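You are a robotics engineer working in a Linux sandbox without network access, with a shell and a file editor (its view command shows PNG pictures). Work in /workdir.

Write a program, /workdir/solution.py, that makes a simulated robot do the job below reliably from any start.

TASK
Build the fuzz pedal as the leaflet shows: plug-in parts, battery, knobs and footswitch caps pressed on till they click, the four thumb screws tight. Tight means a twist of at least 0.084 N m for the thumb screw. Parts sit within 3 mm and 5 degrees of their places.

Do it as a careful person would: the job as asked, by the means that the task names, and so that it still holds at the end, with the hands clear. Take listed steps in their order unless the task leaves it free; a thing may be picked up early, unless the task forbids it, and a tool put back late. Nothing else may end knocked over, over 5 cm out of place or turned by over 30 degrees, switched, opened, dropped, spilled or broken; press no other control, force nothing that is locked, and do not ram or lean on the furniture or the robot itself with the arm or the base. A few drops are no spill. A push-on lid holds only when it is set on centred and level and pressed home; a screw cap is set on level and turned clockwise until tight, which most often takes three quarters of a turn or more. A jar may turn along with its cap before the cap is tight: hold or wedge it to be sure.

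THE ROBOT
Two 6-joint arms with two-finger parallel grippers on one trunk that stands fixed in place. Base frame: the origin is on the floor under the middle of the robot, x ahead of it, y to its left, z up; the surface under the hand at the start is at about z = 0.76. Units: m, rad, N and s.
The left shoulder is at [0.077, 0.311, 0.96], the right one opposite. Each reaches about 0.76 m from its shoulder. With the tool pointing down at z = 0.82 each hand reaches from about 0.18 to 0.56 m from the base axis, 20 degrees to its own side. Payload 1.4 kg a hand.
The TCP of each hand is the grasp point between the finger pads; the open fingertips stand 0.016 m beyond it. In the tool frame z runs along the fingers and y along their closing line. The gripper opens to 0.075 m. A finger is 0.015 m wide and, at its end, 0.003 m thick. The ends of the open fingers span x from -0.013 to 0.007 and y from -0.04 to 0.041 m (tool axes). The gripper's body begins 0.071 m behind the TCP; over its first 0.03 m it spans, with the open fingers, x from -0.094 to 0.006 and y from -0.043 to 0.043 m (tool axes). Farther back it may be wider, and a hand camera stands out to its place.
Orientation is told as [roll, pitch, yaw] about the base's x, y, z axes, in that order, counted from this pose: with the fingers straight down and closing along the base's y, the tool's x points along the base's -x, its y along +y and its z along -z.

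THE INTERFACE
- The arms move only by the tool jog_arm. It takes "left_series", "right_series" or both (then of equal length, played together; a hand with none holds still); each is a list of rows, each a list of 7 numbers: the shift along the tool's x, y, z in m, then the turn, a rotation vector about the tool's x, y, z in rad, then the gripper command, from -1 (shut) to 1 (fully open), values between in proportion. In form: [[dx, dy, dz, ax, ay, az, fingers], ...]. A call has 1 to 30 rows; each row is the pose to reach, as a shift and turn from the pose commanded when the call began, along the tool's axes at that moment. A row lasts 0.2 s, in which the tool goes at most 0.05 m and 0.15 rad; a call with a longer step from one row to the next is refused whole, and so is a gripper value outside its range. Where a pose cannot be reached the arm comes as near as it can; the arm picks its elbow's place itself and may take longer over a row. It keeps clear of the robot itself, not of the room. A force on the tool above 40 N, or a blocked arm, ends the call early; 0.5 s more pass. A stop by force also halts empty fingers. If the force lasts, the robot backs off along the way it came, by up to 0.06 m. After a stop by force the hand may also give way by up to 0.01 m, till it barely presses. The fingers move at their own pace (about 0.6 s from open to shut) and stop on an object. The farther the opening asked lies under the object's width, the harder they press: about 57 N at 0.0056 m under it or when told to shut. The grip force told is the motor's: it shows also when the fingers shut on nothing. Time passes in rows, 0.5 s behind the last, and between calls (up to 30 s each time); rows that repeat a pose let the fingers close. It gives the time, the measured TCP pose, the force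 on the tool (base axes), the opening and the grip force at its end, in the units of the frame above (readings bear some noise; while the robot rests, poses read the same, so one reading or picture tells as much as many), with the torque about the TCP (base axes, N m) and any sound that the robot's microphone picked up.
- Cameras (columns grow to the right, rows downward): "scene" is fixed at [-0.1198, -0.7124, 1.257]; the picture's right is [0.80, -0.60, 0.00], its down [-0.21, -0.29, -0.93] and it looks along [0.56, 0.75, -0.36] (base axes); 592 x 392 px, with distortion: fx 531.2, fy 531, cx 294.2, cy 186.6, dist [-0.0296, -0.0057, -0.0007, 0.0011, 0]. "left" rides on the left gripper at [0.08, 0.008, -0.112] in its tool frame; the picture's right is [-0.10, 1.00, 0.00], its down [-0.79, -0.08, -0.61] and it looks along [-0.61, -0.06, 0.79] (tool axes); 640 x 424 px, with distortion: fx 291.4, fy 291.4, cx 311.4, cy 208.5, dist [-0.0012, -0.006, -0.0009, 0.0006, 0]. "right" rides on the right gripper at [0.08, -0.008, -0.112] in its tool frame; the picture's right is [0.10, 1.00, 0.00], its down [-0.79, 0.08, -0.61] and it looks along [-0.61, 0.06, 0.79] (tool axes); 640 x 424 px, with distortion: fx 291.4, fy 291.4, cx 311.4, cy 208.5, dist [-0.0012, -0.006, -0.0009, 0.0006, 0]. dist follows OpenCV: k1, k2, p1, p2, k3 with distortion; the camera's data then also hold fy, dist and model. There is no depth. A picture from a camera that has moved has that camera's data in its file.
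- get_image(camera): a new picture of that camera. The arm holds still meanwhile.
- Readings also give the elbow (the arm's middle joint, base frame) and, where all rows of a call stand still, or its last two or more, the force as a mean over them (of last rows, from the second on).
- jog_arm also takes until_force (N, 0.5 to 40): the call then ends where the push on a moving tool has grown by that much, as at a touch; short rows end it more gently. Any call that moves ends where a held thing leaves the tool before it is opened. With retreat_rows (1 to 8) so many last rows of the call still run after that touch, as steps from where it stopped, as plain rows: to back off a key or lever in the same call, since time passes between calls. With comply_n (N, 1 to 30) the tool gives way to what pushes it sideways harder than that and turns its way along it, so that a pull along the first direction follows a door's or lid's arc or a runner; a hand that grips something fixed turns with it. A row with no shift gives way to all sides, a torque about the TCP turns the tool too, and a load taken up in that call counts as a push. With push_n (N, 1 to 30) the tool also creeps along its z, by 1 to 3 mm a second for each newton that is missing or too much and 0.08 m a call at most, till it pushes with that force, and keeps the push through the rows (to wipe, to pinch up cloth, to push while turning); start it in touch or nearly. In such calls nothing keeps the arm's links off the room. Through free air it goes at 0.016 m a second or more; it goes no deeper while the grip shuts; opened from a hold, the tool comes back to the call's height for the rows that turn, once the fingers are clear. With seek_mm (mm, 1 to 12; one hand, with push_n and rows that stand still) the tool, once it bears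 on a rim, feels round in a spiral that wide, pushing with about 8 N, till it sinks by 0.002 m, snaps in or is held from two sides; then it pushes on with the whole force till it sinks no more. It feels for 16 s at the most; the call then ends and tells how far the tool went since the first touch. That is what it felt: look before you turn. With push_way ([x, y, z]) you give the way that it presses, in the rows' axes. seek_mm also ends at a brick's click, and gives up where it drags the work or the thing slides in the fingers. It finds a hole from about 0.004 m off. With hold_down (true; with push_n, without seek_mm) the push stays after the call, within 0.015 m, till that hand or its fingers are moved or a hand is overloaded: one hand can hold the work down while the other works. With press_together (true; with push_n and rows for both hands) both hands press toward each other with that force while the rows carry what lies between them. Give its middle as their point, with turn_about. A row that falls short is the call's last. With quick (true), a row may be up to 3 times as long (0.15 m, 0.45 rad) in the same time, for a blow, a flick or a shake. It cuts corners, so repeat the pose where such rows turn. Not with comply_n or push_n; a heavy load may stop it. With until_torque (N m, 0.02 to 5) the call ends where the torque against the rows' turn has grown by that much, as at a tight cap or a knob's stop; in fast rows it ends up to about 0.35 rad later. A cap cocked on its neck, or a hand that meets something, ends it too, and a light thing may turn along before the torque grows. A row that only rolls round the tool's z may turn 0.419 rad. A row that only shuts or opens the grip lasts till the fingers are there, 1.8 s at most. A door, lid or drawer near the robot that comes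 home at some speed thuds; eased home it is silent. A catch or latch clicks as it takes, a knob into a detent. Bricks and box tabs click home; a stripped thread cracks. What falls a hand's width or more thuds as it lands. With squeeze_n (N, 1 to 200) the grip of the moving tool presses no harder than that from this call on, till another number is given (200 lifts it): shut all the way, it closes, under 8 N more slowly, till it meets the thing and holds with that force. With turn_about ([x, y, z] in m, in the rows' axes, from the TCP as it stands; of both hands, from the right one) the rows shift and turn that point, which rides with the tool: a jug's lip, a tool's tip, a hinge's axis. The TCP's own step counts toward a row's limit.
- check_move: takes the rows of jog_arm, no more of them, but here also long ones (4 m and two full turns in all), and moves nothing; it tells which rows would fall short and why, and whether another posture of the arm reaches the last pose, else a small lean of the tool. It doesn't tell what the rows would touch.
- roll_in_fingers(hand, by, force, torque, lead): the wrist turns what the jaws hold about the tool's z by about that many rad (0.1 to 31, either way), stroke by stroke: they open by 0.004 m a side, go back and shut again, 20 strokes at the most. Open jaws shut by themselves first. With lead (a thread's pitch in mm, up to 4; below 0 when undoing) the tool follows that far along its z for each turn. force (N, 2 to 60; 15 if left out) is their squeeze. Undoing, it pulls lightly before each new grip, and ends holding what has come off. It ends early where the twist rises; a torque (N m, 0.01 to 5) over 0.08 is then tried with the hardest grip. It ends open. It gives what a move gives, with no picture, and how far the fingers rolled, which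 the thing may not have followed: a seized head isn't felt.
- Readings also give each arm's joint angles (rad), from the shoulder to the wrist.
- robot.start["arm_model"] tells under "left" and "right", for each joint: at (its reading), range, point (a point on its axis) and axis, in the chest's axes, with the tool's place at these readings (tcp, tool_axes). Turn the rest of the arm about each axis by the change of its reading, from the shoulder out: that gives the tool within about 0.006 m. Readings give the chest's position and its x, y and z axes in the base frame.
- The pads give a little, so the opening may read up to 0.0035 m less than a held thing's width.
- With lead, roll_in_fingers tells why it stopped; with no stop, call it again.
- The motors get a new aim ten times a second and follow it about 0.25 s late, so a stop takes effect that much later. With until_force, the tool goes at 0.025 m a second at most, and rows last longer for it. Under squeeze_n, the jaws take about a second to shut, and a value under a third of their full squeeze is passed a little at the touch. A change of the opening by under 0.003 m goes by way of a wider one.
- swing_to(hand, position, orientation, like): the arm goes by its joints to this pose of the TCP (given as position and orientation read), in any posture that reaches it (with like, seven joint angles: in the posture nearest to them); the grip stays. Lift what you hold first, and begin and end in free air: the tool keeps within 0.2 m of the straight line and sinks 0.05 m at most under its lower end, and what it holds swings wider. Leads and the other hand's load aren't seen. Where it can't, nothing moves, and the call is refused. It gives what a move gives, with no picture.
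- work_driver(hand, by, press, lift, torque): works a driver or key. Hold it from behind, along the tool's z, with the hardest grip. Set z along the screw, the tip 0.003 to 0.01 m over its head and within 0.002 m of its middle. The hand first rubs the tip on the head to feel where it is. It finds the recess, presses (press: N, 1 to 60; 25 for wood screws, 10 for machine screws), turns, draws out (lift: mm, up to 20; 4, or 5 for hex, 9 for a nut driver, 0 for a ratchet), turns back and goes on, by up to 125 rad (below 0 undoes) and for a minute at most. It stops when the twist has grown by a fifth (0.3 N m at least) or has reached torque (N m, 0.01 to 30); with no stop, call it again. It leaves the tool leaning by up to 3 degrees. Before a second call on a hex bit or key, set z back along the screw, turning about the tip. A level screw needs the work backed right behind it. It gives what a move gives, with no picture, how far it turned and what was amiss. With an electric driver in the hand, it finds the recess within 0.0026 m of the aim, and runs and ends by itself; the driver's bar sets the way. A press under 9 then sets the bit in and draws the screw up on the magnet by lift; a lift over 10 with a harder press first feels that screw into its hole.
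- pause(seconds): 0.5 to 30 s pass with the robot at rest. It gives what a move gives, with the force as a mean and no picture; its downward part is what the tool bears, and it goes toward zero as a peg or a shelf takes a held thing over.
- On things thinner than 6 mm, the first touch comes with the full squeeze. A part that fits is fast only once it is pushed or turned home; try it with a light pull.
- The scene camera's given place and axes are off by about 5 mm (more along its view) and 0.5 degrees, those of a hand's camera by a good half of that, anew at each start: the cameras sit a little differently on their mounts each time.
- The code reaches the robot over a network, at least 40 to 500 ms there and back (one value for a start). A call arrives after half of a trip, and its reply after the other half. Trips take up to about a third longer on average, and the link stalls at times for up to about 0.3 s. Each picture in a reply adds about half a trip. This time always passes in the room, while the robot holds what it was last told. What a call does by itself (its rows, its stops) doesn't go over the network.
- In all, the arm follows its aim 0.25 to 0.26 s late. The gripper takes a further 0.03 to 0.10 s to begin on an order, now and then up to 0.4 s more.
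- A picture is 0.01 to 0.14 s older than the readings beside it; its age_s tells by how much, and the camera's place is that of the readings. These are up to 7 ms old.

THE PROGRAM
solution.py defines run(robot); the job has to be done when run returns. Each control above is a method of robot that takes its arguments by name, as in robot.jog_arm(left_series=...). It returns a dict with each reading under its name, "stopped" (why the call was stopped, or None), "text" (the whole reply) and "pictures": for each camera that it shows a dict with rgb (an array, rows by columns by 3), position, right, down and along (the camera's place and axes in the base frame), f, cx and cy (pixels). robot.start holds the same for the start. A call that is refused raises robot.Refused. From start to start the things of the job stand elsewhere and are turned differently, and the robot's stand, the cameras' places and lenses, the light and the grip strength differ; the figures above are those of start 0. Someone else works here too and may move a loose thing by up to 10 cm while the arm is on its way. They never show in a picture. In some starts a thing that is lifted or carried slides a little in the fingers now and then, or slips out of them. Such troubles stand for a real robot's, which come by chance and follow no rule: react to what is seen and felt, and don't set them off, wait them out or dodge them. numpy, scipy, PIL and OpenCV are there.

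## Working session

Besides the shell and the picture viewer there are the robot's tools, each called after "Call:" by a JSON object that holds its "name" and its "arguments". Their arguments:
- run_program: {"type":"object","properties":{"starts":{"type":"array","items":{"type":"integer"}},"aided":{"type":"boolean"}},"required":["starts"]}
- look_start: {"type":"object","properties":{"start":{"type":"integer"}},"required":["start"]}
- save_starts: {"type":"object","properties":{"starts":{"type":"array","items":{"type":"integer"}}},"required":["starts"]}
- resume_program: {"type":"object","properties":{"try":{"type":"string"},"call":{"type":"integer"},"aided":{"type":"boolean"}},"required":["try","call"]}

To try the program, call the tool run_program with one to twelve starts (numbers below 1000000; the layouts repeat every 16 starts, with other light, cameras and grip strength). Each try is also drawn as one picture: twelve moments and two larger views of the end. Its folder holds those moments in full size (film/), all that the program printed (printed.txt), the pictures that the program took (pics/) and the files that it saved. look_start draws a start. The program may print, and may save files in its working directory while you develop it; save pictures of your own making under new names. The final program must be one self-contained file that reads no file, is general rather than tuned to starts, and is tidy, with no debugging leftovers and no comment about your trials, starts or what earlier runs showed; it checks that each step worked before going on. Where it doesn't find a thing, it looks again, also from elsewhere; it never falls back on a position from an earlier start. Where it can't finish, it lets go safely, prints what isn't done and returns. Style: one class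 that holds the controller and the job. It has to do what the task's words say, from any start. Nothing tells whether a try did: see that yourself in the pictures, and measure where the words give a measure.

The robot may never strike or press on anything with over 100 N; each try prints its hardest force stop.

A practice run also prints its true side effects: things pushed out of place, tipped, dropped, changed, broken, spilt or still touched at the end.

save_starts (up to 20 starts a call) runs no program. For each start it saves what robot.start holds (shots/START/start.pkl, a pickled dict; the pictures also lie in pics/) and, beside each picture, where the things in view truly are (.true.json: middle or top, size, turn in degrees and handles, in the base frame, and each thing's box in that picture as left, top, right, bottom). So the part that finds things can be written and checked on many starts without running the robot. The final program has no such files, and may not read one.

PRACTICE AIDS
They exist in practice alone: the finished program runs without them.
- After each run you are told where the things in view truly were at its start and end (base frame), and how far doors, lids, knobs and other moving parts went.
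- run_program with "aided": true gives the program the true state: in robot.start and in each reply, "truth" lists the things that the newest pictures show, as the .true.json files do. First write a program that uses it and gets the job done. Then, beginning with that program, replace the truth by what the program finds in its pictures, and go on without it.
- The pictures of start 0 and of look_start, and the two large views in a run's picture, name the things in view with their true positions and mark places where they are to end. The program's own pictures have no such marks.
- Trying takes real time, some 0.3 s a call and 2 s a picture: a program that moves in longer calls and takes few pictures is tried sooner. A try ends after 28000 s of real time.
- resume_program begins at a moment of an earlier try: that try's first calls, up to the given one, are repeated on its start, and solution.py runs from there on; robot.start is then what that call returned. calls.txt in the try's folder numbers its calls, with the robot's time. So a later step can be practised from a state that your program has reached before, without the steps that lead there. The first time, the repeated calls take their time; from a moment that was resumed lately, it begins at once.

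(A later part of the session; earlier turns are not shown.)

```bash
cd /workdir && cat src/h_job.py
```

```text
    # ------------------------------------------------------------ searching

    def find_plate(self, hand):
        """Finds the board or the panel, on its tray or else on the table; it is kept in sight below the fingertips."""
        plate, bearing = hand.plate, (0, 20, -20)[hand.searches % 3] * DEG
        hand.searches += 1
        spots = [] if plate.pose is None else [plate.pose[:2, 3].copy()]
        for x, y in spots + list(PLATE_AREAS * np.sign(hand.arm.base[:2])):
            views = self.tour(hand, [self.viewpoint(hand, np.array([x + 0.08, y, TABLE_HEIGHT + 0.04]), bearing, 0.34, 16 * DEG)])
            if self.find_outline(plate, views, (x, y), (0.1, 0.1), np.arange(0, 360, 7.5) * DEG):
                return
        raise Setback(f"the {plate.name} is not to be seen")

    def find_pedal(self, hand, near):
        """Finds the enclosure, or the panel once that covers it, somewhere about this point of the table."""
        for bearing in (0, 30, -30):
            views = self.tour(hand, [self.viewpoint(hand, np.array([*near, TABLE_HEIGHT + 0.01]), bearing * DEG, 0.22)])
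            if self.find_outline(self.pedal, views, near, (0.11, 0.11), np.arange(-32, 33, 4) * DEG):
                self.tour(hand, self.viewpoints(hand, self.pedal, 2), self.pedal)
                return
        raise Setback(f"the {self.pedal.name} is not to be seen")

    def sees(self, hand, thing):
        """Whether one of the large things is about where it was."""
        return any(self.measure(self.tour(hand, [tool])[0], thing) for tool in self.viewpoints(hand, thing, 2))

    def scan_tray(self, hand, near):
        """Looks the hand's tray over from several sides and fits it; gives the views, or none if it does not show."""
        middle = np.r_[near, TABLE_HEIGHT + DECKS[hand.tray.name]]
        views = self.tour(hand, [self.viewpoint(hand, middle + (x, y, 0), bearing * DEG, distance)
                                 for x, y, bearing, distance in TRAY_VIEWS])
        return views if self.find_outline(hand.tray, views, near, (0.05, 0.05), np.arange(-12, 13, 2) * DEG) else []

    def survey(self, hand):
        """Finds the hand's tray and the parts on it, and with them the arm's errors."""
        plate, tray = hand.plate, hand.tray
        for thing in [plate, tray, *hand.parts]:
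            thing.pose = None
        self.forget_errors(hand)
        self.find_plate(hand)
        views = self.scan_tray(hand, plate.pose[:2, 3] - (0.05, 0))
        if not views:
            raise Setback(f"the {tray.name} is not to be seen")
        rest = DECKS[plate.name] - plate.local[2, 3]
        if abs(rest) < 6 * MM:
            self.absorb(plate, self.table, shifted(plate.local, UP * rest), np.diag([0, 0, 2 / MM ** 2, 0, 0, 0]))
        for thing in hand.parts:
            for fit in self.proposals(thing, views, tray.pose[:2, 3], TRAY_HALF)[:1]:
                self.put(thing, self.table, fit.pose, fit.doubt + doubt(1, 1, 0, 0))

    def sweeps(self, hand, last):
        """Looks ever further afield from this point; yields the views, with the middle and half size of the area in them."""
        def sweep(middle):
            point = np.r_[middle, self.ground(np.array([middle]))[0] + 8 * MM]
            views = self.tour(hand, [self.viewpoint(hand, point, bearing * DEG, 0.19) for bearing in (-40, 0, 40)])
            return views, middle, (0.075, 0.075)

        yield sweep(last)
        yield self.scan_tray(hand, hand.tray.pose[:2, 3].copy()), hand.tray.pose[:2, 3], TRAY_HALF
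        areas = [hand.tray.pose[:2, 3] + (x, y) for x in (-0.05, 0.05) for y in (-0.05, 0.05)]
        areas += [area * np.sign(hand.arm.base[:2]) for area in TABLE_AREAS]
        for middle in sorted(areas, key=lambda area: np.linalg.norm(area - last)):
            yield sweep(middle)

    def locate(self, hand, thing):
        """Makes sure where a loose thing is; it searches if that is not where it was, or has thrice not been got hold of."""
        if thing is hand.plate:
            if not self.sees(hand, thing):
                self.find_plate(hand)
                self.tour(hand, self.viewpoints(hand, thing, 2), thing)
            return
        tried = []
        if thing.pose is not None and thing.misses >= 3:
            tried, thing.misses = [apply(thing.pose, thing.shape.middle)], 0
        elif thing.pose is not None and self.inspect(hand, thing):
            return
        last, thing.pose = (hand.tray if thing.pose is None else thing).pose[:2, 3].copy(), None
        for views, middle, half in self.sweeps(hand, last):
            fits = self.proposals(thing, views, middle, half) if views else []
            for fit in [fit for fit in fits if apart(fit.spot, tried)][:3]:
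                self.put(thing, self.table, fit.pose, fit.doubt + doubt(1, 1, 0, 0))
                if self.inspect(hand, thing):
                    return
                thing.pose = None
                tried.append(fit.spot)
        raise Setback(f"a {thing.name} is not to be found")

    # ------------------------------------------------------------ the job

    def slide_pedal(self, hand, goal):
        """Slides the enclosure, with what is in it, over the table; from between the trays it comes straight out first."""
        pedal = self.pedal
        self.grip(hand, pedal, self.plan(hand, pedal, [goal]))
        for place in [frame((0.385, *pedal.pose[1:3, 3]))] * int(pedal.pose[0, 3] > 0.42) + [goal]:
            self.glide(hand, place @ inverse(pedal.local), pace=0.008, learning=0)
        beyond = shifted(goal, (goal - pedal.pose)[:3, 3] * (0.8, 0.8, 0))
        self.glide(hand, beyond @ inverse(pedal.local), pace=0.005, learning=0)
        self.let_go(hand, self.table)

    def fetch_pedal(self, hand):
        """Brings the enclosure to where the hand can work on it from straight above."""
        pedal = self.pedal
        for attempt in range(4):
            self.find_pedal(hand, (0.56, -0.02) if pedal.pose is None else pedal.pose[:2, 3].copy())
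            goal = frame((*BENCHES[hand.side], pedal.pose[2, 3]))
            if np.linalg.norm(pedal.pose[:2, 3] - goal[:2, 3]) < 0.02 and abs(yaw_of(pedal.pose)) < 12 * DEG:
                return
            self.slide_pedal(hand, goal)
        raise Setback(f"the {pedal.name} does not slide into reach")

    def check_pedal(self, hand):
        """Makes sure that the pedal stands within reach, and that the board has not come up."""
        if (not self.sees(hand, self.pedal) or np.linalg.norm(self.pedal.pose[:2, 3] - BENCHES[hand.side]) > 0.04
                or abs(yaw_of(self.pedal.pose)) > 22 * DEG):
            self.fetch_pedal(hand)
        board = self.inner[0]
        if hand is self.left and board.thing.fitted:
            self.loosen(board.thing, doubt(1, 2.5, 1.5, 0.5))
            if not self.sits(hand, board, board.started):
                self.take(hand, board)
                self.lay(hand, board)

    def make_room(self, hand, thing):
        """Slides the pedal away from a part that has fallen close beside it; tells whether that was needed."""
        pedal, middle = self.pedal, apply(thing.pose, thing.shape.middle)
        local = apply(inverse(pedal.pose), middle)
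        away = pedal.pose[:3, :3] @ ((np.clip(local, pedal.shape.low, pedal.shape.high) - local) * (1, 1, 0))
        if middle[2] > self.table.pose[2, 3] + 16 * MM or not MM < np.linalg.norm(away) < 22 * MM:
            return False
        self.slide_pedal(hand, shifted(pedal.pose, unit(away) * (0.025, 0.025, 0)))
        self.find_pedal(hand, pedal.pose[:2, 3].copy())
        return True

    def take(self, hand, seat):
        """Picks the part up so that it can go into the seat; it is set down and gripped anew where one grip will not do."""
        thing = seat.thing
        for attempt in range(6):
            self.locate(hand, thing)
            if attempt == 0 and self.make_room(hand, thing):
                continue
            thing.misses += 1
            grip = self.plan(hand, thing, [seat.base.pose @ place for place in seat.places])
            if grip.direct:
                seat.place = inverse(seat.base.pose) @ grip.place
            hand.bound = grip.place
            self.grip(hand, thing, grip)
            self.lift(hand)
            if grip.direct:
                return
            self.set_down(hand, grip.place)
        raise Setback(f"the {thing.name} does not come to lie well")

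    def sits(self, hand, seat, height):
        """Looks whether the part is in its seat, at most that high over it; in doubt it looks from other sides too."""
        thing, leeway = seat.thing, 1.6 if seat.name == "screw" else 1
        for skip in (0, 2):
            self.loosen(thing, doubt(0.5, 1, 1, 1))
            seen = [self.measure(view, thing) for view in self.tour(hand, self.viewpoints(hand, thing, 2, skip))]
            miss = self.miss(seat, thing) / leeway
            upright = np.linalg.norm(miss[3:5]) < 10 * DEG
            if any(seen) and upright and max(*np.abs(miss[:2]), -miss[2]) < 2.5 * MM and miss[2] < height:
                return True
        return False

    def lay(self, hand, seat):
        """Lays the board or the panel into its place, or stands a screw in its hole."""
        self.enter(hand, seat)
        self.glide(hand, self.hold_over(hand, seat, -2 * MM), pace=0.002, learning=0)
        self.let_go(hand, seat.base)
        if not self.sits(hand, seat, seat.started):
            raise Setback(f"the {seat.name} does not lie in its place")

    def plug(self, hand, seat):
        """Presses a part into its seat till it clicks."""
        if hand.held is not None:
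            self.enter(hand, seat)
            self.let_go(hand, seat.base)
        for attempt in range(3):
            if self.clicked or self.sits(hand, seat, seat.rims[0] - MM) and self.press_home(hand, seat):
                break
        else:
            if not self.sits(hand, seat, MM):
                raise Setback(f"the {seat.name} does not click")
        self.put(seat.thing, seat.base, seat.base.pose @ seat.place, doubt(0.3, 0.3, 0.5, 1))

    def install(self, hand, seat):
        """Fits a part into the seat; one that is partly in already is not pulled out again."""
        if seat.thing is None:
            spare = [thing for thing in [hand.plate, *hand.parts] if thing.name == seat.name and not thing.fitted]
            seat.thing = min(spare, key=lambda thing: np.inf if thing.pose is None else thing.pose[0, 3])
        else:
            self.check_pedal(hand)
        if not (seat.thing.pose is not None and seat.thing.parent is seat.base and self.sits(hand, seat, seat.started)):
            self.take(hand, seat)
        if seat.forces:
            self.plug(hand, seat)
        elif hand.held is not None:
            self.lay(hand, seat)
        seat.thing.fitted = True
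        if seat.name == "panel":
            self.cover(seat.thing)

    def cover(self, panel):
        """From now on the panel stands for the whole pedal."""
        self.attach(panel, self.table)
        for thing in [self.pedal, self.left.plate, *self.left.parts]:
            thing.pose = None
        self.pedal, panel.name, panel.shape = panel, "pedal", self.shapes["pedal"]

    def around_screw(self, hand, seat, yaw):
        """The tool's pose that has the fingertips about a screw's head, just over the panel."""
        hole = apply(seat.base.pose, (*seat.place[:2, 3], (FINGER_END + 3.5) * MM))
        return frame(hole, leaning(np.arctan2(*(hole - hand.arm.base)[1::-1]) + yaw, 0 * yaw))

    def wind(self, hand, seat, start, end, opening, **options):
        """Sets the fingers, then turns the tool about the screw; shut fingers bear down on it a little."""
        tools = self.around_screw(hand, seat, np.linspace(start, end, int(abs(end - start) / 0.135) + 2)[1:])
        readings = [self.reading_at(hand, tool) for tool in shifted(tools, -UP * 1.5 * MM * (opening == 0))]
        waits = 3 if opening or not hand.opening else 7
        return self.follow(hand, [hand.joints] * waits + readings, opening, learning=0, **options)

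    def twist_home(self, hand, seat, yaw):
        """Turns the screw on in small steps with a hard grip; gives the yaw reached and whether it bore the twist twice."""
        taken = 0
        for step in range(7):
            self.wind(hand, seat, yaw, yaw - FIRM_STEP, 0.0, squeeze_n=55)
            yaw, taken = yaw - FIRM_STEP, taken + 1 if hand.twist > SCREW_TWIST else 0
            if taken == 2 or step > 1 and hand.twist < SCREW_TWIST * 0.6:
                break
        return yaw, taken == 2

    def tighten(self, hand, seat):
        """Runs a screw down clockwise with a light grip, which slips before the thread can strip, and twists it tight."""
        start, opening = STROKE / 2, 22 * MM
        self.check_pedal(hand)
        self.travel(hand, shifted(self.around_screw(hand, seat, start), UP * 0.02), opening)
        self.look(hand)
        self.glide(hand, self.around_screw(hand, seat, start), pace=0.004)
        for stroke in range(MOST_STROKES):
            if not self.look(hand, self.pedal):
                raise Setback("the pedal is not where it was")
            if seat.tight_strokes >= 2:
                self.glide(hand, shifted(hand.pose, UP * 0.02), pace=0.005)
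                return
            self.settle(hand, self.around_screw(hand, seat, start), np.r_[MM, MM, 1.2 * MM, 2 * DEG, 2 * DEG, 10 * DEG])
            yaw, tight = self.twist_home(hand, seat, start) if seat.strokes >= FREE_STROKES else (start, False)
            if not tight:
                self.wind(hand, seat, yaw, -start, 0.0, squeeze_n=18)
                yaw = -start
            held = 9 * MM < hand.width < 14 * MM
            self.wind(hand, seat, yaw, start, opening, squeeze_n=FULL_SQUEEZE)
            swing = np.r_[np.cross(self.pedal.pose[:3, :3] @ seat.place[:3, 3], UP), UP]
            swing *= (6 if seat.strokes >= FREE_STROKES else 2) * DEG
            self.loosen(self.pedal, doubt(1.5, 0.1, 0.1, 2) + np.outer(swing, swing))
            if not held:
                raise Setback("the fingers did not close on the screw")
            seat.strokes, seat.tight_strokes = seat.strokes + 1, seat.tight_strokes + tight
        raise Setback("a screw does not get tight")

    def recover(self, hand):
        """Frees the hand after a setback: what it still holds is set down on the table."""
        thing = hand.held
        if thing is not None and thing is not self.pedal and hand.width > hand.held_width - 2.5 * MM:
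            self.glide(hand, shifted(hand.pose, UP * 0.02), pace=0.005, learning=0)
            turns = about_z(np.arange(0, 360, 15) * DEG) @ hand.bound[:3, :3]
            places = np.array([place for near in RESTS for place in self.rests(hand, thing, near, turns)]).reshape(-1, 4, 4)
            rates = self.rate(hand, shifted(places, UP * 2 * MM) @ inverse(thing.local), hand.width + 7 * MM, self.height_maps())
            if np.isfinite(rates).any():
                self.set_down(hand, places[rates.argmax()])
                return
        if thing is not None:
            fall = self.ground(thing.pose[None, :3, 3], thing)[0] - apply(thing.pose, thing.shape.skin)[:, 2].min()
            if hand.width > hand.held_width - 2.5 * MM:
                self.glide(hand, shifted(hand.pose, UP * fall), pace=0.002, learning=0)
            else:
                self.put(thing, hand, shifted(thing.pose, UP * fall), doubt(0, 0, 0, 0))
                thing.tilt = 90 * DEG
            self.put(thing, self.table, thing.pose, doubt(4, 3, 2, 5))
        hand.held = None
        self.relax(hand, min(hand.width + 7 * MM, WIDEST))
        self.glide(hand, shifted(hand.pose, UP * 0.02), pace=0.005)

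    def insist(self, step, hand, *arguments):
        """Does a step, starting it over after each setback; tells whether it got done."""
        for attempt in range(ATTEMPTS):
            try:
                if hand.upset:
                    hand.upset = False
                    self.recover(hand)
                step(hand, *arguments)
                return True
            except (Setback, self.robot.Refused, ValueError, IndexError) as setback:
                hand.upset = True
                print(f"Setback: {setback}.")
        return False

    @staticmethod
    def seats(name, base, spots, rims, yaws=(0,), play=6.0):
        """Where parts go: spots in the base and the heights of the rims over them in mm, turns and their play in degrees."""
        loose = {"board": 1.5, "panel": 2.0, "screw": 2.3}
        return [Record(name=name, base=base, places=[frame(np.array(spot) * MM, about_z(yaw * DEG)) for yaw in yaws],
                       rims=np.array(rims) * MM, started=loose.get(name, rims[0] - BITE / MM) * MM, play=play,
                       nudges=(3,) if name in loose else PRESSES[:4], forces=() if name in loose else PRESSES,
                       thing=None, strokes=0, tight_strokes=0) for spot in spots]

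    def steps(self):
        """The job in the leaflet's order: what each step does, its method and that method's arguments."""
        left, right, box, board, panel = self.left, self.right, self.pedal, self.left.plate, self.right.plate
        self.inner = (self.seats("board", box, [(19, 0, 12.2)], [7.8], play=0.4)
                      + self.seats("capacitor", board, [(0.7, -31, 0), (0.7, 31, 0)], [5.4])
                      + self.seats("chip", board, [(-22.3, 0, 0)], [5.4], (0, 180), 1.2)
                      + self.seats("relay", board, [(0.7, 0, 0)], [5.4], (0, 180), 1.2)
                      + self.seats("transistor", board, [(-22.3, -31, 0), (-22.3, 31, 0)], [5.4])
                      + self.seats("battery", box, [(-36.5, 0, 5)], [5], play=0.8))
        lid = self.seats("panel", box, [(0, 0, 38)], [16.9, 5], play=0.3)
        screws = self.seats("screw", panel, [(51.2 * x, 64.6 * y, -4.5) for x, y in ((-1, -1), (1, 1), (1, -1), (-1, 1))], [4.5])
        tops = (self.seats("knob", panel, [(41.2, y, 1) for y in (36, 0, -36)], [11], play=1.2)
                + self.seats("cap", panel, [(-30, y, 9) for y in (42.1, -42.1)], [7.4]))

        def prepare(hand):
            return [(f"find the parts on the {hand.side}", self.survey, hand),
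                    ("bring the enclosure near", self.fetch_pedal, hand)]

        def fit(hand, seats):
            return [(f"fit a {seat.name}", self.install, hand, seat) for seat in seats]

        return (prepare(left) + fit(left, self.inner) + prepare(right) + fit(right, lid + screws)
                + [("tighten a screw", self.tighten, right, seat) for seat in screws] + fit(right, tops))

    def build(self):
        steps = self.steps()
        while steps and self.insist(*steps[0][1:]):
            steps.pop(0)
        for hand in self.hands:
            self.insist(self.park, hand)
        print("Not done: " + ", ".join(step[0] for step in steps) + "." if steps else "The pedal is built.")


def run(robot):
    PedalBuilder(robot).build()
```

```bash
cd /workdir && cat src/c_const.py; cat src/e_find.py
```

```text
TABLE_HEIGHT = 0.76
WIDEST, GENTLE_SQUEEZE, FULL_SQUEEZE = 0.075, 7, 200
HEADROOM = 0.097
SIGHT_LINE = np.array([-0.55, 0, 0.835])
JOINT_OFFSET = np.array([0.03, 0.02, 0.02, 0.045, 0.04, 0.045])
JOINT_SLACK = np.array([0.9, 0.8, 0.9, 1.0, 0.9, 0.6]) * 1e-3
JOINT_PLAY = np.array([2.85, 0.8, 0.6, 0.1, 0.6, 0.85]) * 1e-3
JOINT_SAG = np.array([0, 1.3, 2.7, 3.5, 3.5, 0]) * 1e-3
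JOINT_SAG_DOUBT = np.array([0.01, 0.6, 1.8, 5, 4, 0.01]) * 1e-3
JOINT_FRICTION = np.array([3.8, 15, 9.5, 7, 5, 6.5]) * 1e-3
JOINT_STIFFNESS = np.array([80.0, 80, 80, 10, 10, 10])
LEAST_JOINT_STEP = np.array([1, 1.2, 2.5, 2.5, 1.5, 2]) * 1e-3
VIEWS_KEPT, ATTEMPTS = 8, 6
FINGER_END = 15.6
MAP_CORNER, MAP_SIZE = np.array([0.1, -0.55]), (700, 1100)
# The room that the gripper is given, sideways and below in mm: least at the fingertips, most at its body.
MARGINS = ((1, 0.4), (2.5, 1.8), (4.5, 4.5), (7, 8))
# The large things, each with its height over the table as the kit is laid out.
DECKS = {"board": 0.038, "panel": 0.0412, "enclosure": 0.002, "pedal": 0.04, "parts tray": 0.026, "panel tray": 0.026}
LANDMARKS = ("board", "panel", "enclosure", "pedal")

# A colour as log(red / green) and log(blue / green), the least share of that, and its width.
HUES = {"green": (-1.05, -0.55, 0.5, 0.3), "purple": (0.8, 0.95, 0.5, 0.3), "blue": (-0.35, 0.6, 0.42, 0.25),
        "orange": (0.63, -0.95, 0.72, 0.16), "gold": (0.29, -0.9, 0.62, 0.13), "red": (1.45, -0.15, 0.55, 0.35)}
# For a colour that shadows or the mat may share: the sureness from which it counts, its cap and its weight.
COLOUR_WORTH = {"black": (0.25, 0.5, 1), "pins": (0.3, 0.9, 2), "silver": (0.1, 1, 0.4)}
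BONUS = 3.0
LEAST_SUPPORT, LEAST_TINTED, LEAST_MERIT, SURE_MERIT = 0.37, 0.25, 10.0, 17.0
# How many degrees the tool may lean as it fits a part, where that is not 42.
MOST_LEAN = {"knob": 25, "screw": 51}
BITE, TIPPING = 2.6 * MM, 22.5 * DEG
PRESSES = (7, 10, 13, 16, 20, 24, 28)
# A screw takes about five turns to run down. The twist that is asked of it includes the wrist's own friction.
STROKE, FIRM_STEP, FREE_STROKES, MOST_STROKES, SCREW_TWIST = 2.6, 0.09, 12, 22, 0.15
# How well a thing's pose in the fingers is known, along the tool's axes: as they have shut on it, and if it may have slid.
PINCH_DOUBT = np.diag(np.square([0.5 * MM, 0.3 * MM, 0.5 * MM, DEG, 2.5 * DEG, DEG]))
SLIDE_DOUBT = np.diag(np.square([3 * MM, 0.4 * MM, 2.5 * MM, DEG, 5 * DEG, DEG]))
ON_END = np.array([[0.0, 0, -1], [-1, 0, 0], [0, 1, 0]])
FINGERTIPS = np.array([1, 0, FINGER_END]) * MM
COLUMN = np.array([(0.095 * np.cos(angle), 0.095 * np.sin(angle), 0.1) for angle in np.arange(0, 360, 15) * DEG])
# The space beside each tray's outer edge, where other things stand.
NEIGHBOURS = {"left": list(itertools.product((-0.12, 0.15), (0.112, 0.25), (-0.026, 0.006))),
              "right": list(itertools.product((-0.12, 0.15), (-0.112, -0.25), (-0.026, 0.04)))}
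BENCHES = {"left": (0.36, 0.02), "right": (0.355, -0.085)}
# Where a part is set down between two grips: on the table, well out or close in, or on the near half of its tray.
RESTS = ((0.39, 0.2), (0.3, 0.27), (0.5, 0.2))
# Where, about the place that it aims at, a part is tried until it goes in.
PECKS = [(0, 0)] * 2 + [np.sqrt(0.5 + 0.48 * index) * MM * about_z(index * 2.4)[:2, 0] for index in range(20)]
# Looks at a tray: the point aimed at, from its middle, the bearing and the distance.
TRAY_VIEWS = ((0.04, 0.045, -25, 0.17), (0.05, 0, 0, 0.18), (0.04, -0.045, 35, 0.17), (-0.05, -0.045, 40, 0.17),
              (-0.06, 0, 0, 0.17), (-0.03, 0, 0, 0.22), (-0.05, 0.045, -30, 0.17))
TRAY_HALF = (0.106, 0.1)
# Where a plate is looked for, and where else a part, with y toward the hand's own side.
PLATE_AREAS = np.array([(0.58, 0.2), (0.56, 0.12), (0.56, 0.28), (0.4, 0.2), (0.4, 0.04)])
TABLE_AREAS = np.array([*itertools.product((0.3, 0.42), (-0.1, 0.02, 0.14, 0.26, 0.38)),
                        *itertools.product((0.52, 0.6), (0, 0.36))])
# What lies on each hand's side: a plate on a tray, and the small parts.
KIT = {"left": ("board", "parts tray", "battery", "relay", "capacitor", "capacitor", "chip", "transistor", "transistor"),
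       "right": ("panel", "panel tray", "cap", "cap", "knob", "knob", "knob", "screw", "screw", "screw", "screw")}

    # ------------------------------------------------------------ finding

    def ground(self, points, thing=None):
        """The height of the table, tray, floor or plate that lies under each point."""
        heights = np.full(len(points), self.table.pose[2, 3])
        for deck in self.known(*DECKS):
            if deck is not thing and deck.parent.name != "hand":
                top = deck.shape.corners[0].max(0)
                local = apply(inverse(deck.pose), np.c_[points[:, :2], heights * 0 + deck.pose[2, 3]])
                over = (np.abs(local[:, :2]) < top[:2] + MM).all(1)
                heights[over] = np.maximum(heights[over], deck.pose[2, 3] + top[2] - local[over, 2])
        return heights

    def free_tints(self, view, thing):
        """The thing's colours in the view, but for what the gripper and known things account for."""
        hidden = silhouette(view, view.gripper, view.pose @ view.tool, 4)
        tints, any_tint = {}, 0
        for colour in dict.fromkeys(filter(None, thing.shape.colours[:1 if thing.name in DECKS else None])):
            free = ~hidden
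            for other in self.others(thing):
                if colour == "silver" and "tray" not in other.name:
                    free &= ~silhouette(view, other.shape, other.pose, 3)
                elif colour in other.shape.colours:
                    free &= ~silhouette(view, other.shape, other.pose, 2, colour)
            tints[colour] = tint(view, colour) * free
            any_tint += tint(view, "sheen" if colour == "silver" else colour) * free * (colour != "pins")
        return Record(view=view, hidden=hidden, tints=tints, any_tint=any_tint)

    def spots(self, thing, pictures, middle, half, count):
        """The places in an area where the views agree most on the thing's colour, each with that agreement."""
        xs, ys = (np.arange(-each, each, 2 * MM) + centre for centre, each in zip(middle, half))
        grid = np.stack(np.meshgrid(xs, ys, [0.0], indexing="ij"), -1)[:, :, 0]
        ground = self.ground(grid.reshape(-1, 3), thing).reshape(grid.shape[:2])
        size, votes = thing.shape.reach / (2 * MM), []
        for rise in (5 * MM, thing.shape.high[2] - 3 * MM):
            grid[..., 2] = ground + rise
            total, voters = np.zeros((2, *grid.shape[:2]), np.float32)
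            for picture in pictures:
                pixels = project(picture.view, grid)
                free = sample((~picture.hidden).astype(np.float32), pixels)
                total += free * np.log(sample(cv2.blur(picture.any_tint, (3, 3)), pixels) + 0.1)
                voters += free
            votes.append(cv2.GaussianBlur(np.exp((total - 0.7) / (voters + 0.3)), (0, 0), size / 3))
        grid[..., 2] = ground + 7 * MM
        votes = np.maximum(*votes) * (grid[..., 0] < self.known("parts tray", "panel tray")[-1].pose[0, 3] + TRAY_HALF[0])
        peaks = (votes == cv2.dilate(votes, np.ones((int(size) // 2 * 2 + 1,) * 2))) & (votes > 0.13)
        return sorted(zip(grid[peaks], votes[peaks]), key=lambda pair: -pair[1])[:count]

    def rough_poses(self, thing, pictures, sights, spot, slack):
        """The likeliest of the ways in which the thing may rest near the spot, upright and otherwise."""
        shape = thing.shape
        steps = np.array([(x, y, z, 0, 0, 0) for x, y in itertools.product(np.arange(-slack, slack + MM / 2, MM), repeat=2)
                          for z in (-0.7 * MM, 0.7 * MM, 4 * MM)])
        coloured = [(colour, corners * 0.7 + corners.mean(0) * 0.3)
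                    for colour, corners in zip(shape.colours[:2], shape.corners) if colour]
        rated = []
        for rotation in resting_turns(thing.name):
            pose = frame(spot - rotation @ np.vstack([corners for _, corners in coloured]).mean(0), rotation)
            pose[2, 3] += self.ground(spot[None], thing)[0] - apply(pose, shape.skin)[:, 2].min()
            scores = -np.abs(steps[:, 2]) / MM * 0.5
            for picture, (view, blockers) in zip(pictures, sights):
                marks = seen_marks(view, shape, pose, blockers)
                if len(marks.index) > 5:
                    agreement = edge_agreement(marks, spot, steps, 1.5 * (thing.name == "battery"))
                    scores = scores + (agreement - 0.15) @ lone_share(marks)
                    for colour, corners in coloured:
                        pixels = project(view, apply(pose, corners) + steps[:, None, :3])
                        scores = scores + (sample(picture.tints[colour], pixels).mean(1) - 0.3) * len(marks.index) / 5
            rated.append((-scores.max(), nudged(pose, steps[scores.argmax()])))
        poses = [pose for _, pose in sorted(rated, key=lambda pair: pair[0])]
        return [pose for pose in poses if pose[2, 2] > 0.99][:2] + [pose for pose in poses[:5] if pose[2, 2] < 0.99][:3]

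    @staticmethod
    def colour_merit(thing, pose, pictures):
        """How well the pose covers the thing's colours and nothing else, and the share that has them."""
        merit, area, tinted = 0.0, 1e-6, 0.0
        for picture in pictures:
            scale = picture.view.focal[0] / np.linalg.norm(pose[:3, 3] - picture.view.pose[:3, 3]) * thing.shape.reach
            labels = painted(picture.view, thing.shape, pose)
            ring = (cv2.dilate(labels, np.ones((13, 13))) > 0) & (cv2.dilate(labels, np.ones((3, 3))) == 0)
            for number, colour in enumerate(thing.shape.colours, 1):
                if colour is None or not ring.any():
                    continue
                covered = picture.tints[colour][(labels == number) & ~picture.hidden]
                least, most, weight = COLOUR_WORTH.get(colour, (0.3, 0.9, 1))
                least = max(least, tint(picture.view, colour)[ring].mean())
                worth = (np.minimum(covered, most) - least).sum() * weight
                merit += worth / scale ** 2 * len(thing.shape.points) / 4
                area, tinted = area + len(covered), tinted + covered.sum()
        return merit, tinted / area

    @staticmethod
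    def backdrop(sights, spot):
        """The marks of known things about the spot, and how well they show there: nothing can stand before those."""
        steps = np.array([(x, y, 0, 0, 0, 0) for x, y in itertools.product(np.arange(-3, 4) * 0.5 * MM, repeat=2)])
        found = []
        for view, blockers in sights:
            for shape, pose, _ in blockers[1:]:
                marks = seen_marks(view, shape, pose, blockers[:1])
                marks = seen_marks(view, shape, pose, [], index=marks.index[np.linalg.norm(marks.points - spot, axis=1) < 0.03])
                if len(marks.index):
                    merits = (edge_agreement(marks, spot, steps, 0) - 0.35) * lone_share(marks)
                    found.append((view.pose[:3, 3], marks.points, np.maximum(merits[merits.sum(1).argmax()], 0)))
        return found

    def candidates(self, thing, views, middle, half, guesses=()):
        """Poses in the area, or near the guesses, at which the views show the thing; the best come first."""
        pictures = [self.free_tints(view, thing) for view in views]
        spots = self.spots(thing, pictures, middle, half, 9 if thing.name in ("transistor", "chip") else 4)
        spots = [(*each, None) for each in spots] + [(apply(pose, thing.shape.middle), 0, pose) for pose in guesses]
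        found = []
        for spot, vote, guess in spots:
            near = [picture for picture in pictures if inside(picture.view, project(picture.view, spot), 12)]
            near = sorted(near, key=lambda picture: np.linalg.norm(spot - picture.view.pose[:3, 3])
                          + picture.hidden[tuple(project(picture.view, spot).astype(int)[::-1])])[:6]
            if not near:
                continue
            sights = [(picture.view, self.blockers(picture.view, thing, spot)) for picture in near]
            backdrop = self.backdrop(sights, spot)
            slack = (9 if thing.name in ("chip", "battery") else 6) * MM
            for pose in self.rough_poses(thing, near, sights, spot, slack) if guess is None else [guess]:
                resting = apply(pose, thing.shape.skin)[:, 2].min() < self.ground(spot[None], thing)[0] + MM
                for covariance in [doubt(0.8, 1.2, 7, 7)] + [doubt(0.6, 0.5, 0.7, 6)] * int(resting):
                    fit = match(sights, thing.shape, pose, covariance + doubt(1.5 * (guess is not None), 0, 0, 0))
                    merit, fit.tinted = self.colour_merit(thing, fit.pose, near)
                    back = inverse(fit.pose)
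                    merit -= sum(merits @ hidden_by(thing.shape, apply(back, points), apply(back, eye), -MM)
                                 for eye, points, merits in backdrop)
                    fit.merit = (fit.merit + merit + self.likeliness(thing, fit.pose)) / np.sqrt(len(near))
                    fit.doubt, fit.spot, fit.vote = covariance, spot, vote
                    if fit.count > 14:
                        found.append(fit)
        return sorted(found, key=lambda fit: -fit.merit)

    def proposals(self, thing, views, middle, half):
        """A fit for each place in the area that is worth a close look, the best first; a transistor shows mainly by its sheen."""
        def promise(fit):
            return fit.merit + 30 * (fit.vote - 0.33) * (thing.name == "transistor")

        chosen = []
        for fit in sorted(self.candidates(thing, views, middle, half), key=promise, reverse=True):
            if promise(fit) > LEAST_MERIT / 2 and apart(fit.spot, [each.spot for each in chosen]):
                chosen.append(fit)
        return chosen

    def likeliness(self, thing, pose):
        """A bonus for a pose at rest with the tilt that is expected, and a fine for one within other things."""
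        points = apply(pose, thing.shape.skin)
        height = (points[:, 2] - self.ground(points, thing)).min()
        askew = min(np.linalg.norm(np.abs(pose[2, :3]) - np.abs(rotation[2])) for rotation in resting_turns(thing.name))
        gaps = [gap_between(other.shape, other.pose, thing.shape, pose, 2 * MM) for other in self.others(thing)
                if other.name not in DECKS]
        propped = min(gaps, default=1) < 2 * MM or any(
            clearance(tray.shape, apply(inverse(tray.pose), points[points[:, 2] > tray.pose[2, 3] + 3 * MM]), 2 * MM) < 2 * MM
            for tray in self.known("parts tray"))
        loose = max(ramp(abs(height), MM, 3 * MM), ramp(askew, 3 * DEG, 9 * DEG))
        return BONUS * ((abs(tilt_of(pose) - thing.tilt) < 25 * DEG) - loose * (1 if propped else 3)
                        - 20 * ramp(-min([height, *gaps]), 1.5 * MM, 3.5 * MM))

    def find_outline(self, thing, views, middle, half, yaws):
        """Finds one of the large things, which all lie about level, by its outline."""
        level = frame((*middle, self.table.pose[2, 3] + DECKS[thing.name]))
        rows = self.dependence(views[-1], level[:3, 3]) - self.dependence(self.table, level[:3, 3])
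        spreads = np.sqrt(np.diag(rows @ self.covariance @ rows.T))
        plate = thing.shape.colours[0] is not None
        askew = 0.05 if not plate else 0.2 if thing.pose is None else 4
        rough = len(views) == 1 and (plate or spreads[2] > 4 * MM)
        xs, ys = (np.arange(-each, each + MM, (5 if len(views) == 1 else 3) * MM) for each in half)
        zs = (-0.025, 0, 0.025) if rough else (0,) if len(views) == 1 else np.linspace(-2, 2, 7) * spreads[2]
        steps = np.array([(x, y, z, 0, 0, 0) for x in xs for y in ys for z in zs])
        picture = self.free_tints(views[-1], thing) if plate else None
        rated = []
        for yaw in yaws:
            pose, scores = level @ frame(rotation=about_z(yaw)), np.zeros(len(steps))
            for view in views:
                marks = seen_marks(view, thing.shape, pose, [], bold=True, margin=-200)
                if len(marks.index):
                    scores += edge_agreement(marks, pose[:3, 3], steps, 6 if rough else 3).sum(1)
                    for share, worth in ((0.85, 1), (1.2, -1)) * plate:
                        pixels = project(view, apply(pose, thing.shape.points[marks.index[::3]] * share) + steps[:, None, :3])
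                        scores += sample(picture.any_tint, pixels).sum(1) * worth * 2
            rated += [(scores[index], nudged(pose, steps[index])) for index in np.argsort(-scores)[:1 if plate else 2]]
        covariance = doubt(4, spreads[2] / MM * 0.7 + 0.7 + 6 * plate, spreads[3:5].max() / DEG + 0.2 + askew + plate, 3.5)
        rated.sort(key=lambda pair: -pair[0])
        fits = [self.fit(views, thing, pose, covariance) for _, pose in rated[:14 if plate else 5]]
        fit = max(fits, key=lambda each: each.merit)
        if fit.count < 60 or fit.support < LEAST_SUPPORT + (-0.06 if plate else 0.03):
            return False
        self.put(thing, self.table, frame((*fit.pose[:2, 3], level[2, 3]), about_z(yaw_of(fit.pose))),
                 doubt(100, 15 if plate else 0.3, askew, 20))
        if thing.name not in LANDMARKS:
            fit.information, fit.pull = fit.information / 20, fit.pull / 20
        self.take_in(views[-1], thing, fit)
        return True

    def read_pointer(self, knob, views):
        """Turns the knob's estimate till its x axis runs along the dark line on its top; tells whether that shows."""
        radii, asides = np.linspace(3.2, 7.8, 11) * MM, np.arange(-10, 11) * 0.2 * MM
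        lines = np.array(list(itertools.product(radii, np.arange(-17, 18) * 0.2 * MM, knob.shape.high[2:])))

        def darkness(view, yaws):
            light = np.log(sample(view.rgb, project(view, apply(knob.pose, lines @ about_z(-yaws)))).mean(2) + 8)
            light = light.reshape(len(yaws), len(radii), -1)
            return np.minimum(light[..., :-14], light[..., 14:]) - light[..., 7:-7]

        yaws = np.arange(360) * DEG
        scores = sum((darkness(view, yaws).mean(1) * np.exp(-0.5 * np.square(asides / (1.5 * MM)))).max(1) for view in views)
        if scores.max() < 0.08 * len(views):
            return False
        yaw = yaws[[scores.argmax()]]
        for attempt in range(4):
            dark = np.maximum([darkness(view, yaw)[0] for view in views], 0)
            weights = np.square(dark) * (np.abs(asides - asides[dark.sum(1).argmax(1), None, None]) < 0.9 * MM) + 1e-9
            shares = weights.sum(2)
            along = radii - (shares @ radii / shares.sum(1))[:, None]
            yaw = yaw + (weights @ asides * along).sum() / (shares * along ** 2).sum()
        knob.anchor = knob.anchor @ frame(rotation=about_z(yaw[0]))
        self.refresh()
        return True
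```

```bash
cd /workdir && cat dev/mont.py; for s in 97 99 101; do echo == $s; ls runs/030_start$s/pics | grep png | sed 's/_left.png//;s/_right.png/R/;s/_scene.png/S/' | tr '\n' ' ' | cut -c1-300; echo; done; python3 - <<'E'
import re
for s in (97,99,101):
    L=open(f'/workdir/runs/030_start{s}/calls.txt').read().splitlines()
    out=[];n=0
    for l in L:
        k=l.split()[-1]
        if k=='get_image': n+=1; out.append(f'[{n}]' if n%5==0 else 'i')
        else: out.append({'jog_arm':'.','swing_to':'S','check_move':'c'}.get(k,k))
    print(s,''.join(out)[:1500])
E
```

```text
import sys,cv2,numpy as np,glob
# mont.py out dir cols scale ids...   (pictures turned upright)
out,d,cols,sc=sys.argv[1],sys.argv[2],int(sys.argv[3]),float(sys.argv[4])
ims=[]
for a in sys.argv[5:]:
    crop=None
    if ':' in a: a,c=a.split(':'); crop=[int(x) for x in c.split(',')]
    f=sorted(glob.glob(f'{d}/pics/{int(a):03d}_*.png'))[0]; im=cv2.imread(f)
    if 'scene' not in f: im=im[::-1,::-1]
    if crop: im=im[crop[1]:crop[3],crop[0]:crop[2]]
    im=cv2.resize(im,None,fx=sc,fy=sc,interpolation=cv2.INTER_CUBIC)
    cv2.putText(im,a,(3,14),0,0.5,(0,255,255),1); ims.append(im)
H=max(i.shape[0] for i in ims);W=max(i.shape[1] for i in ims)
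ims=[np.pad(i,((0,H-i.shape[0]),(0,W-i.shape[1]),(0,0))) for i in ims]
while len(ims)%cols: ims.append(ims[0]*0)
cv2.imwrite(out,np.vstack([np.hstack(ims[i:i+cols]) for i in range(0,len(ims),cols)]))
== 97
000 000R 000S 002 005 007 010 012 015 017 020 023 025 029 033 057 060 064 067 071 080 083 092 1000 1002 1004 1006 1008 1010 1013 1015 1017 1019 1022 1024 1026 1028 1030 1032 1034 1036 1039 1041 1043 1045 1047 1049 104 1051 1053 1055 1057 1059 1061 1064 1067 1069 1071 1073 1075 1077 1079 107 1081 108

== 99
000 000R 000S 002 005 007 010 012 015 017 020 023 026 030 034 056 059 063 066 070 080 083 088 097 113 116 119 121 124 128 136 138 146 149 152 157 170 174 181 184 187 191 207 210 215 229 232 234 237 247 249 254 267 269 273 276 283 287 289 303 306 308 311 317 319 325 339 343 346 349 356 360 366 379 38

== 101
000 000R 000S 002 005 007 010 012 014 017 019 022 025 029 033 053 056 060 063 067 073 075 081 093 097 099 103 105 109 119 123 130 149 152 155 158 168 170 177 192 216 237 260 283 285 287 291 293 295 297 300 303 306 308 311 314 317 319 322 327 329 331 333 336 339 342 344 347 349 352 354 356 358 360 36

97 .i.i.i.i.[5].i.i.i.i.[10]..i..i..................i.i..[15].i..i.......i.i.......[20].........i..i.i.i..[25]..i...........i.i...i.............[30].i..i..i...........i.[35]......i............i.i..i..[40].........i.i..i.i.[45]..i..i......i.i.[50]..................i...............i..i.i..[55].i..i.i..i.[60].i.i..i.i..[65].i..i...i.i.[70].i.i.i..i.[75]..i.i.i.i.[80].i.i.i.i.[85].i.i.i.i.[90].i..i.i.i..[95].i.i.i.i.[100].i.i.iS..i.[105].i.i.i.i..[110].i.i.i..i.[115].i.i.i.i.[120].i.i.i.i.[125].i.i.i.i.[130].i.i.i.i.[135].i.i.i.i.[140].i.i.i.i.[145]..i.i.i.i.[150].i.i.i.i.[155].i.i.i.i.[160].i.i.i.i.[165].i.i.i...i.[170]..i.i.i.i.[175].i.i.i.i.[180].i.i.i.i.[185].i.i.i.i.[190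].i.i.i.i.[195].i.i.i.i.[200]..i.i.i.i.[205].i.i.i.i.[210].i.i.i.i.[215].i.i.i..i.[220].i.i..i.i.[225].i.i.i.i.[230].i..i.i.i.[235].i.i.i.i.[240].i.i.i.i.[245].i.i.i.i.[250]...i.i..i.i.[255].i.i..i.i.[260].i.i.i.i.[265].i.i.i.i.[270].i.i.i.i.[275].i.i.i.i.[280].i.i.i.i.[285].i.i.i.i.[290].i.i.i.i.[295].i.i.i.i.[300].i.i.i.i.[305].i.i.i.i.[310].i.i.i.i.[315].i.i.i..i.[320].i.i.i.i.[325].i.i.i.i...[330].i..i.i.i.[335].i.i..i.i.[340].i.i.i.i.[345].i.i.i.i.[350].i.i.i.i.[355].i.i.i.i.[360].i.i.i.i..[365].i.i.i.i.[370].i.i.i.i.[375].i.i.i.i.[380].i.i..i.i.[385].i..i.i.i.[390].i.i.i.i.[395].i.i.i.i.[400].i.i.i.i.[405].iS.i..i.i.[410].i.i.i.i.[415].i.i...
99 .i.i.i.i.[5].i.i.i.i.[10]..i..i................i.i..[15].i..i........i.i....[20].......i............i..i.i.[25].i..i......i.i......[30].i..i...i...........i..[35]......i.i..i..i..............[40]..i....i............i.i.[45]..i........i.i....i...........[50].i..i..i......i..[55].i.............i.i.i..[60].....i.i....i.............i..[65]..i..i......i..i.....[70]............i.i..i.i.[75].i.i.i.i...[80].i..i.i.i.[85].i.i..i...i.[90].i.i..i.i.[95]..i.i...i.i.[100].i.i.i.i..[105].i.i.i..i.[110].i..i.i.i.[115].i.i.i.i.[120].i..i.i..i.[125].i..i.i.i.[130].i.i.i..i.[135].i.i.i..i.[140].i.i.i.i.[145]..i.i.i.i.[150]..i.i.i.i.[155].i.i..i.i.[160]..i.i..i.i.[165].i.i.i.i.[170].i.i.i.i.[175].i.i.i.i.[180].i..i.i.i..[185].i.i..i.i.[190].i.i..i.i.[195].i..i.i..i.[200].i.i.i.i.[205].i.i.i.i.[210].i.i.i.i.[215].i.i.i.i.[220]..i.i.i..i.[225]..i.i.i.i.[230].i.i.i.i.[235]..i.i.i..i.[240].i.i.i.i.[245]...i.i.i.i.[250].i.i..i.i.[255].i.i.i.i.[260].i.i.i..i...[265].i.i.i.i.[270].i.i.i...
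101 .i.i.i.i.[5].i.i.i.i.[10]..i..i..............i.i..[15].i..i....i.i....[20].........i..i.i..i.[25]..i........i..i.....i................[30]..i.i..i........i.[35].....i.............i.....................i...................i.....................[40]....................i.i.i..i.[45].i.i..i.i..[50].i..i.i..i.[55]..i...i.i.i.[60]..i.i..i.i..[65].i.i.i.i.[70].i.i...i.i..[75].i.i.i...i.[80]..i.i.i.i...[85].i..i.i.i.[90].i.i.i.i.[95].i.i.i.i.[100].i.i.i.i.[105].i.i.i.i.[110].i.i.i.i.[115].i.i.i.i.[120].i.i.i.i.[125].i.i.i.i.[130].i.i.i.i.[135]..i.i.i..i.[140].i.i.i.i.[145].i.i.i.i.[150].i.i..i.i.[155].i.i.i.i..[160].i.i.i.i.[165]..i.i.i.i.[170].i.i.i.i.[175].i.i.i.i.[180]..i.i.i.i.[185].i..i...i.i..[190].i.i.i.i.[195].i.i.i.i.[200].i.i.i.i.[205].i.i.i.i.[210].i.i.i.i.[215].i.i.i.i.[220].i.i..i.i.[225].i..i...
```

```bash
cd /workdir && for s in 97 99 101; do echo == $s; ls runs/030_start$s/pics | grep _left.png | sed 's/_left.png//' | sort -n | head -100 | tr '\n' ' '; echo; done; python3 dev/mont.py v/r1.png runs/030_start101 4 1.0 123:160,120,480,424 149:160,120,480,424 155:160,120,480,424 158:160,120,480,424 168:160,120,480,424 170:160,120,480,424 177:160,120,480,424 192:160,120,480,424 216:160,120,480,424 237:160,120,480,424 260:160,120,480,424 283:160,120,480,424
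```

```text
== 97
000 002 005 007 010 012 015 017 020 023 025 029 033 057 060 064 067 071 080 083 092 104 107 110 112 116 120 133 136 140 156 158 161 165 178 180 188 202 204 208 211 222 224 228 230 232 235 239 246 248 251 271 288 291 293 297 299 302 304 308 310 312 314 317 320 323 325 328 332 335 337 339 341 343 347 349 352 354 356 358 361 363 365 367 369 371 373 375 377 380 382 384 387 389 391 395 397 399 401 403 
== 99
000 002 005 007 010 012 015 017 020 023 026 030 034 056 059 063 066 070 080 083 088 097 113 116 119 121 124 128 136 138 146 149 152 157 170 174 181 184 187 191 207 210 215 229 232 234 237 247 249 254 267 269 273 276 283 287 289 303 306 308 311 317 319 325 339 343 346 349 356 360 366 379 382 385 387 389 391 393 395 398 402 404 407 409 412 414 416 418 421 426 428 430 432 435 437 439 443 445 449 451 
== 101
000 002 005 007 010 012 014 017 019 022 025 029 033 053 056 060 063 067 073 075 081 093 097 099 103 105 109 119 123 130 149 152 155 158 168 170 177 192 216 237 260 283 285 287 291 293 295 297 300 303 306 308 311 314 317 319 322 327 329 331 333 336 339 342 344 347 349 352 354 356 358 360 362 366 369 372 374 376 378 382 385 388 390 392 394 398 401 404 406 408 410 412 414 416 418 420 422 424 427 429 
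```

View /workdir/v/r1.png

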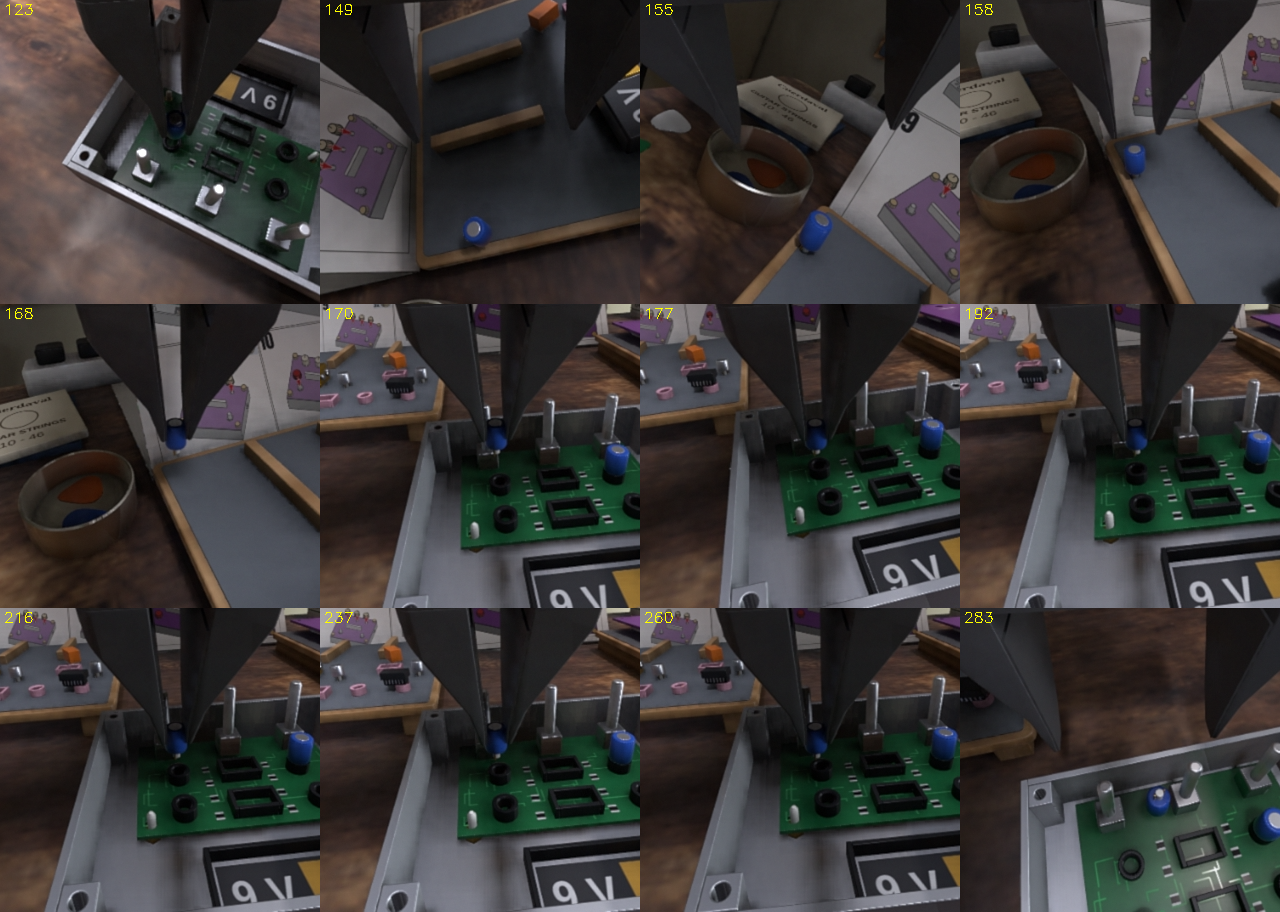

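```bash
cd /workdir && c=290,215,400,325; python3 dev/mont.py v/r2.png runs/030_start101 4 3.0 158:270,215,380,325 168:$c 170:$c 177:$c 192:$c 216:$c 237:$c 260:$c; sed -n 120,245p runs/030_start101/calls.txt | awk '{printf "%s:%s%s ", $1,$2, ($4=="get_image"?"I":"")}'; echo; python3 - <<'E'
import json,numpy as np
for i in (158,168,170,177,192,216,237,260):
    j=json.load(open(f'/workdir/runs/030_start101/pics/{i:03d}_left.json'))
    print(i,np.round(j['position'],4),np.round(j['along'],3),np.round(j['right'],3))
E
c=160,120,480,424; python3 dev/mont.py v/r3.png runs/030_start97 4 1.0 202:$c 208:$c 211:$c 222:$c 228:$c 232:$c 235:$c 239:$c 246:$c 248:$c 251:$c 271:$c 288:$c 291:$c 293:$c 297:$c
```

```text
120:262.1 121:262.2I 122:269.0 123:271.6 124:271.8I 125:276.7 126:276.9I 127:281.2 128:285.2 129:285.4I 130:286.7 131:288.0 132:290.2 133:291.5 134:292.7 135:294.4 136:295.7 137:298.2 138:298.3I 139:303.9 140:304.0I 141:305.8 142:307.0 143:308.3 144:309.5 145:310.8 146:310.9I 147:312.3 148:313.5 149:314.8 150:316.0 151:317.2 152:323.9 153:324.9 154:326.2 155:327.4 156:328.7 157:329.9 158:331.2 159:332.8 160:332.9I 161:334.5 162:335.8 163:337.0 164:338.3 165:339.5 166:344.4 167:345.6 168:346.9 169:348.1 170:349.4 171:350.6 172:352.3 173:353.5 174:354.8 175:356.0 176:357.2 177:358.5 178:359.8 179:361.0 180:362.4 181:364.1 182:364.2I 183:365.8 184:367.1 185:368.3 186:374.6 187:375.8 188:377.1 189:378.3 190:379.6 191:380.8 192:382.4 193:383.7 194:384.9 195:386.2 196:387.4 197:388.7 198:389.9 199:391.2 200:392.6 201:394.2 202:394.4I 203:396.0 204:397.2 205:398.5 206:399.7 207:401.0 208:406.8 209:408.3 210:409.5 211:410.8 212:412.0 213:413.2 214:414.9 215:416.1 216:417.4 217:418.6 218:419.9 219:421.1 220:422.4 221:423.6 222:425.1 223:426.7 224:426.8I 225:429.6 226:430.9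 227:432.1 228:433.4 229:434.6 230:435.8 231:437.5 232:438.7 233:440.0 234:441.2 235:442.5 236:443.7 237:445.0 238:446.2 239:447.7 240:448.9 241:450.2 242:452.2 243:454.4 244:458.9 245:459.0I 
158 [0.5054 0.3005 0.8964] [ 0.869 -0.267 -0.417] [0.297 0.955 0.007]
168 [0.5091 0.3022 0.9084] [ 0.878 -0.256 -0.404] [0.289 0.957 0.021]
170 [0.2598 0.0456 0.8848] [ 0.909 -0.048 -0.415] [ 0.04   0.999 -0.028]
177 [0.2615 0.0567 0.8772] [ 0.894 -0.13  -0.429] [ 0.142  0.99  -0.006]
192 [0.2636 0.0459 0.8751] [ 0.909 -0.058 -0.412] [ 0.048  0.998 -0.036]
216 [0.2634 0.0473 0.8731] [ 0.912 -0.061 -0.407] [ 0.051  0.998 -0.036]
237 [0.264  0.0465 0.8734] [ 0.91  -0.054 -0.411] [ 0.044  0.999 -0.032]
260 [0.2632 0.0484 0.8701] [ 0.914 -0.053 -0.402] [ 0.044  0.998 -0.033]
```

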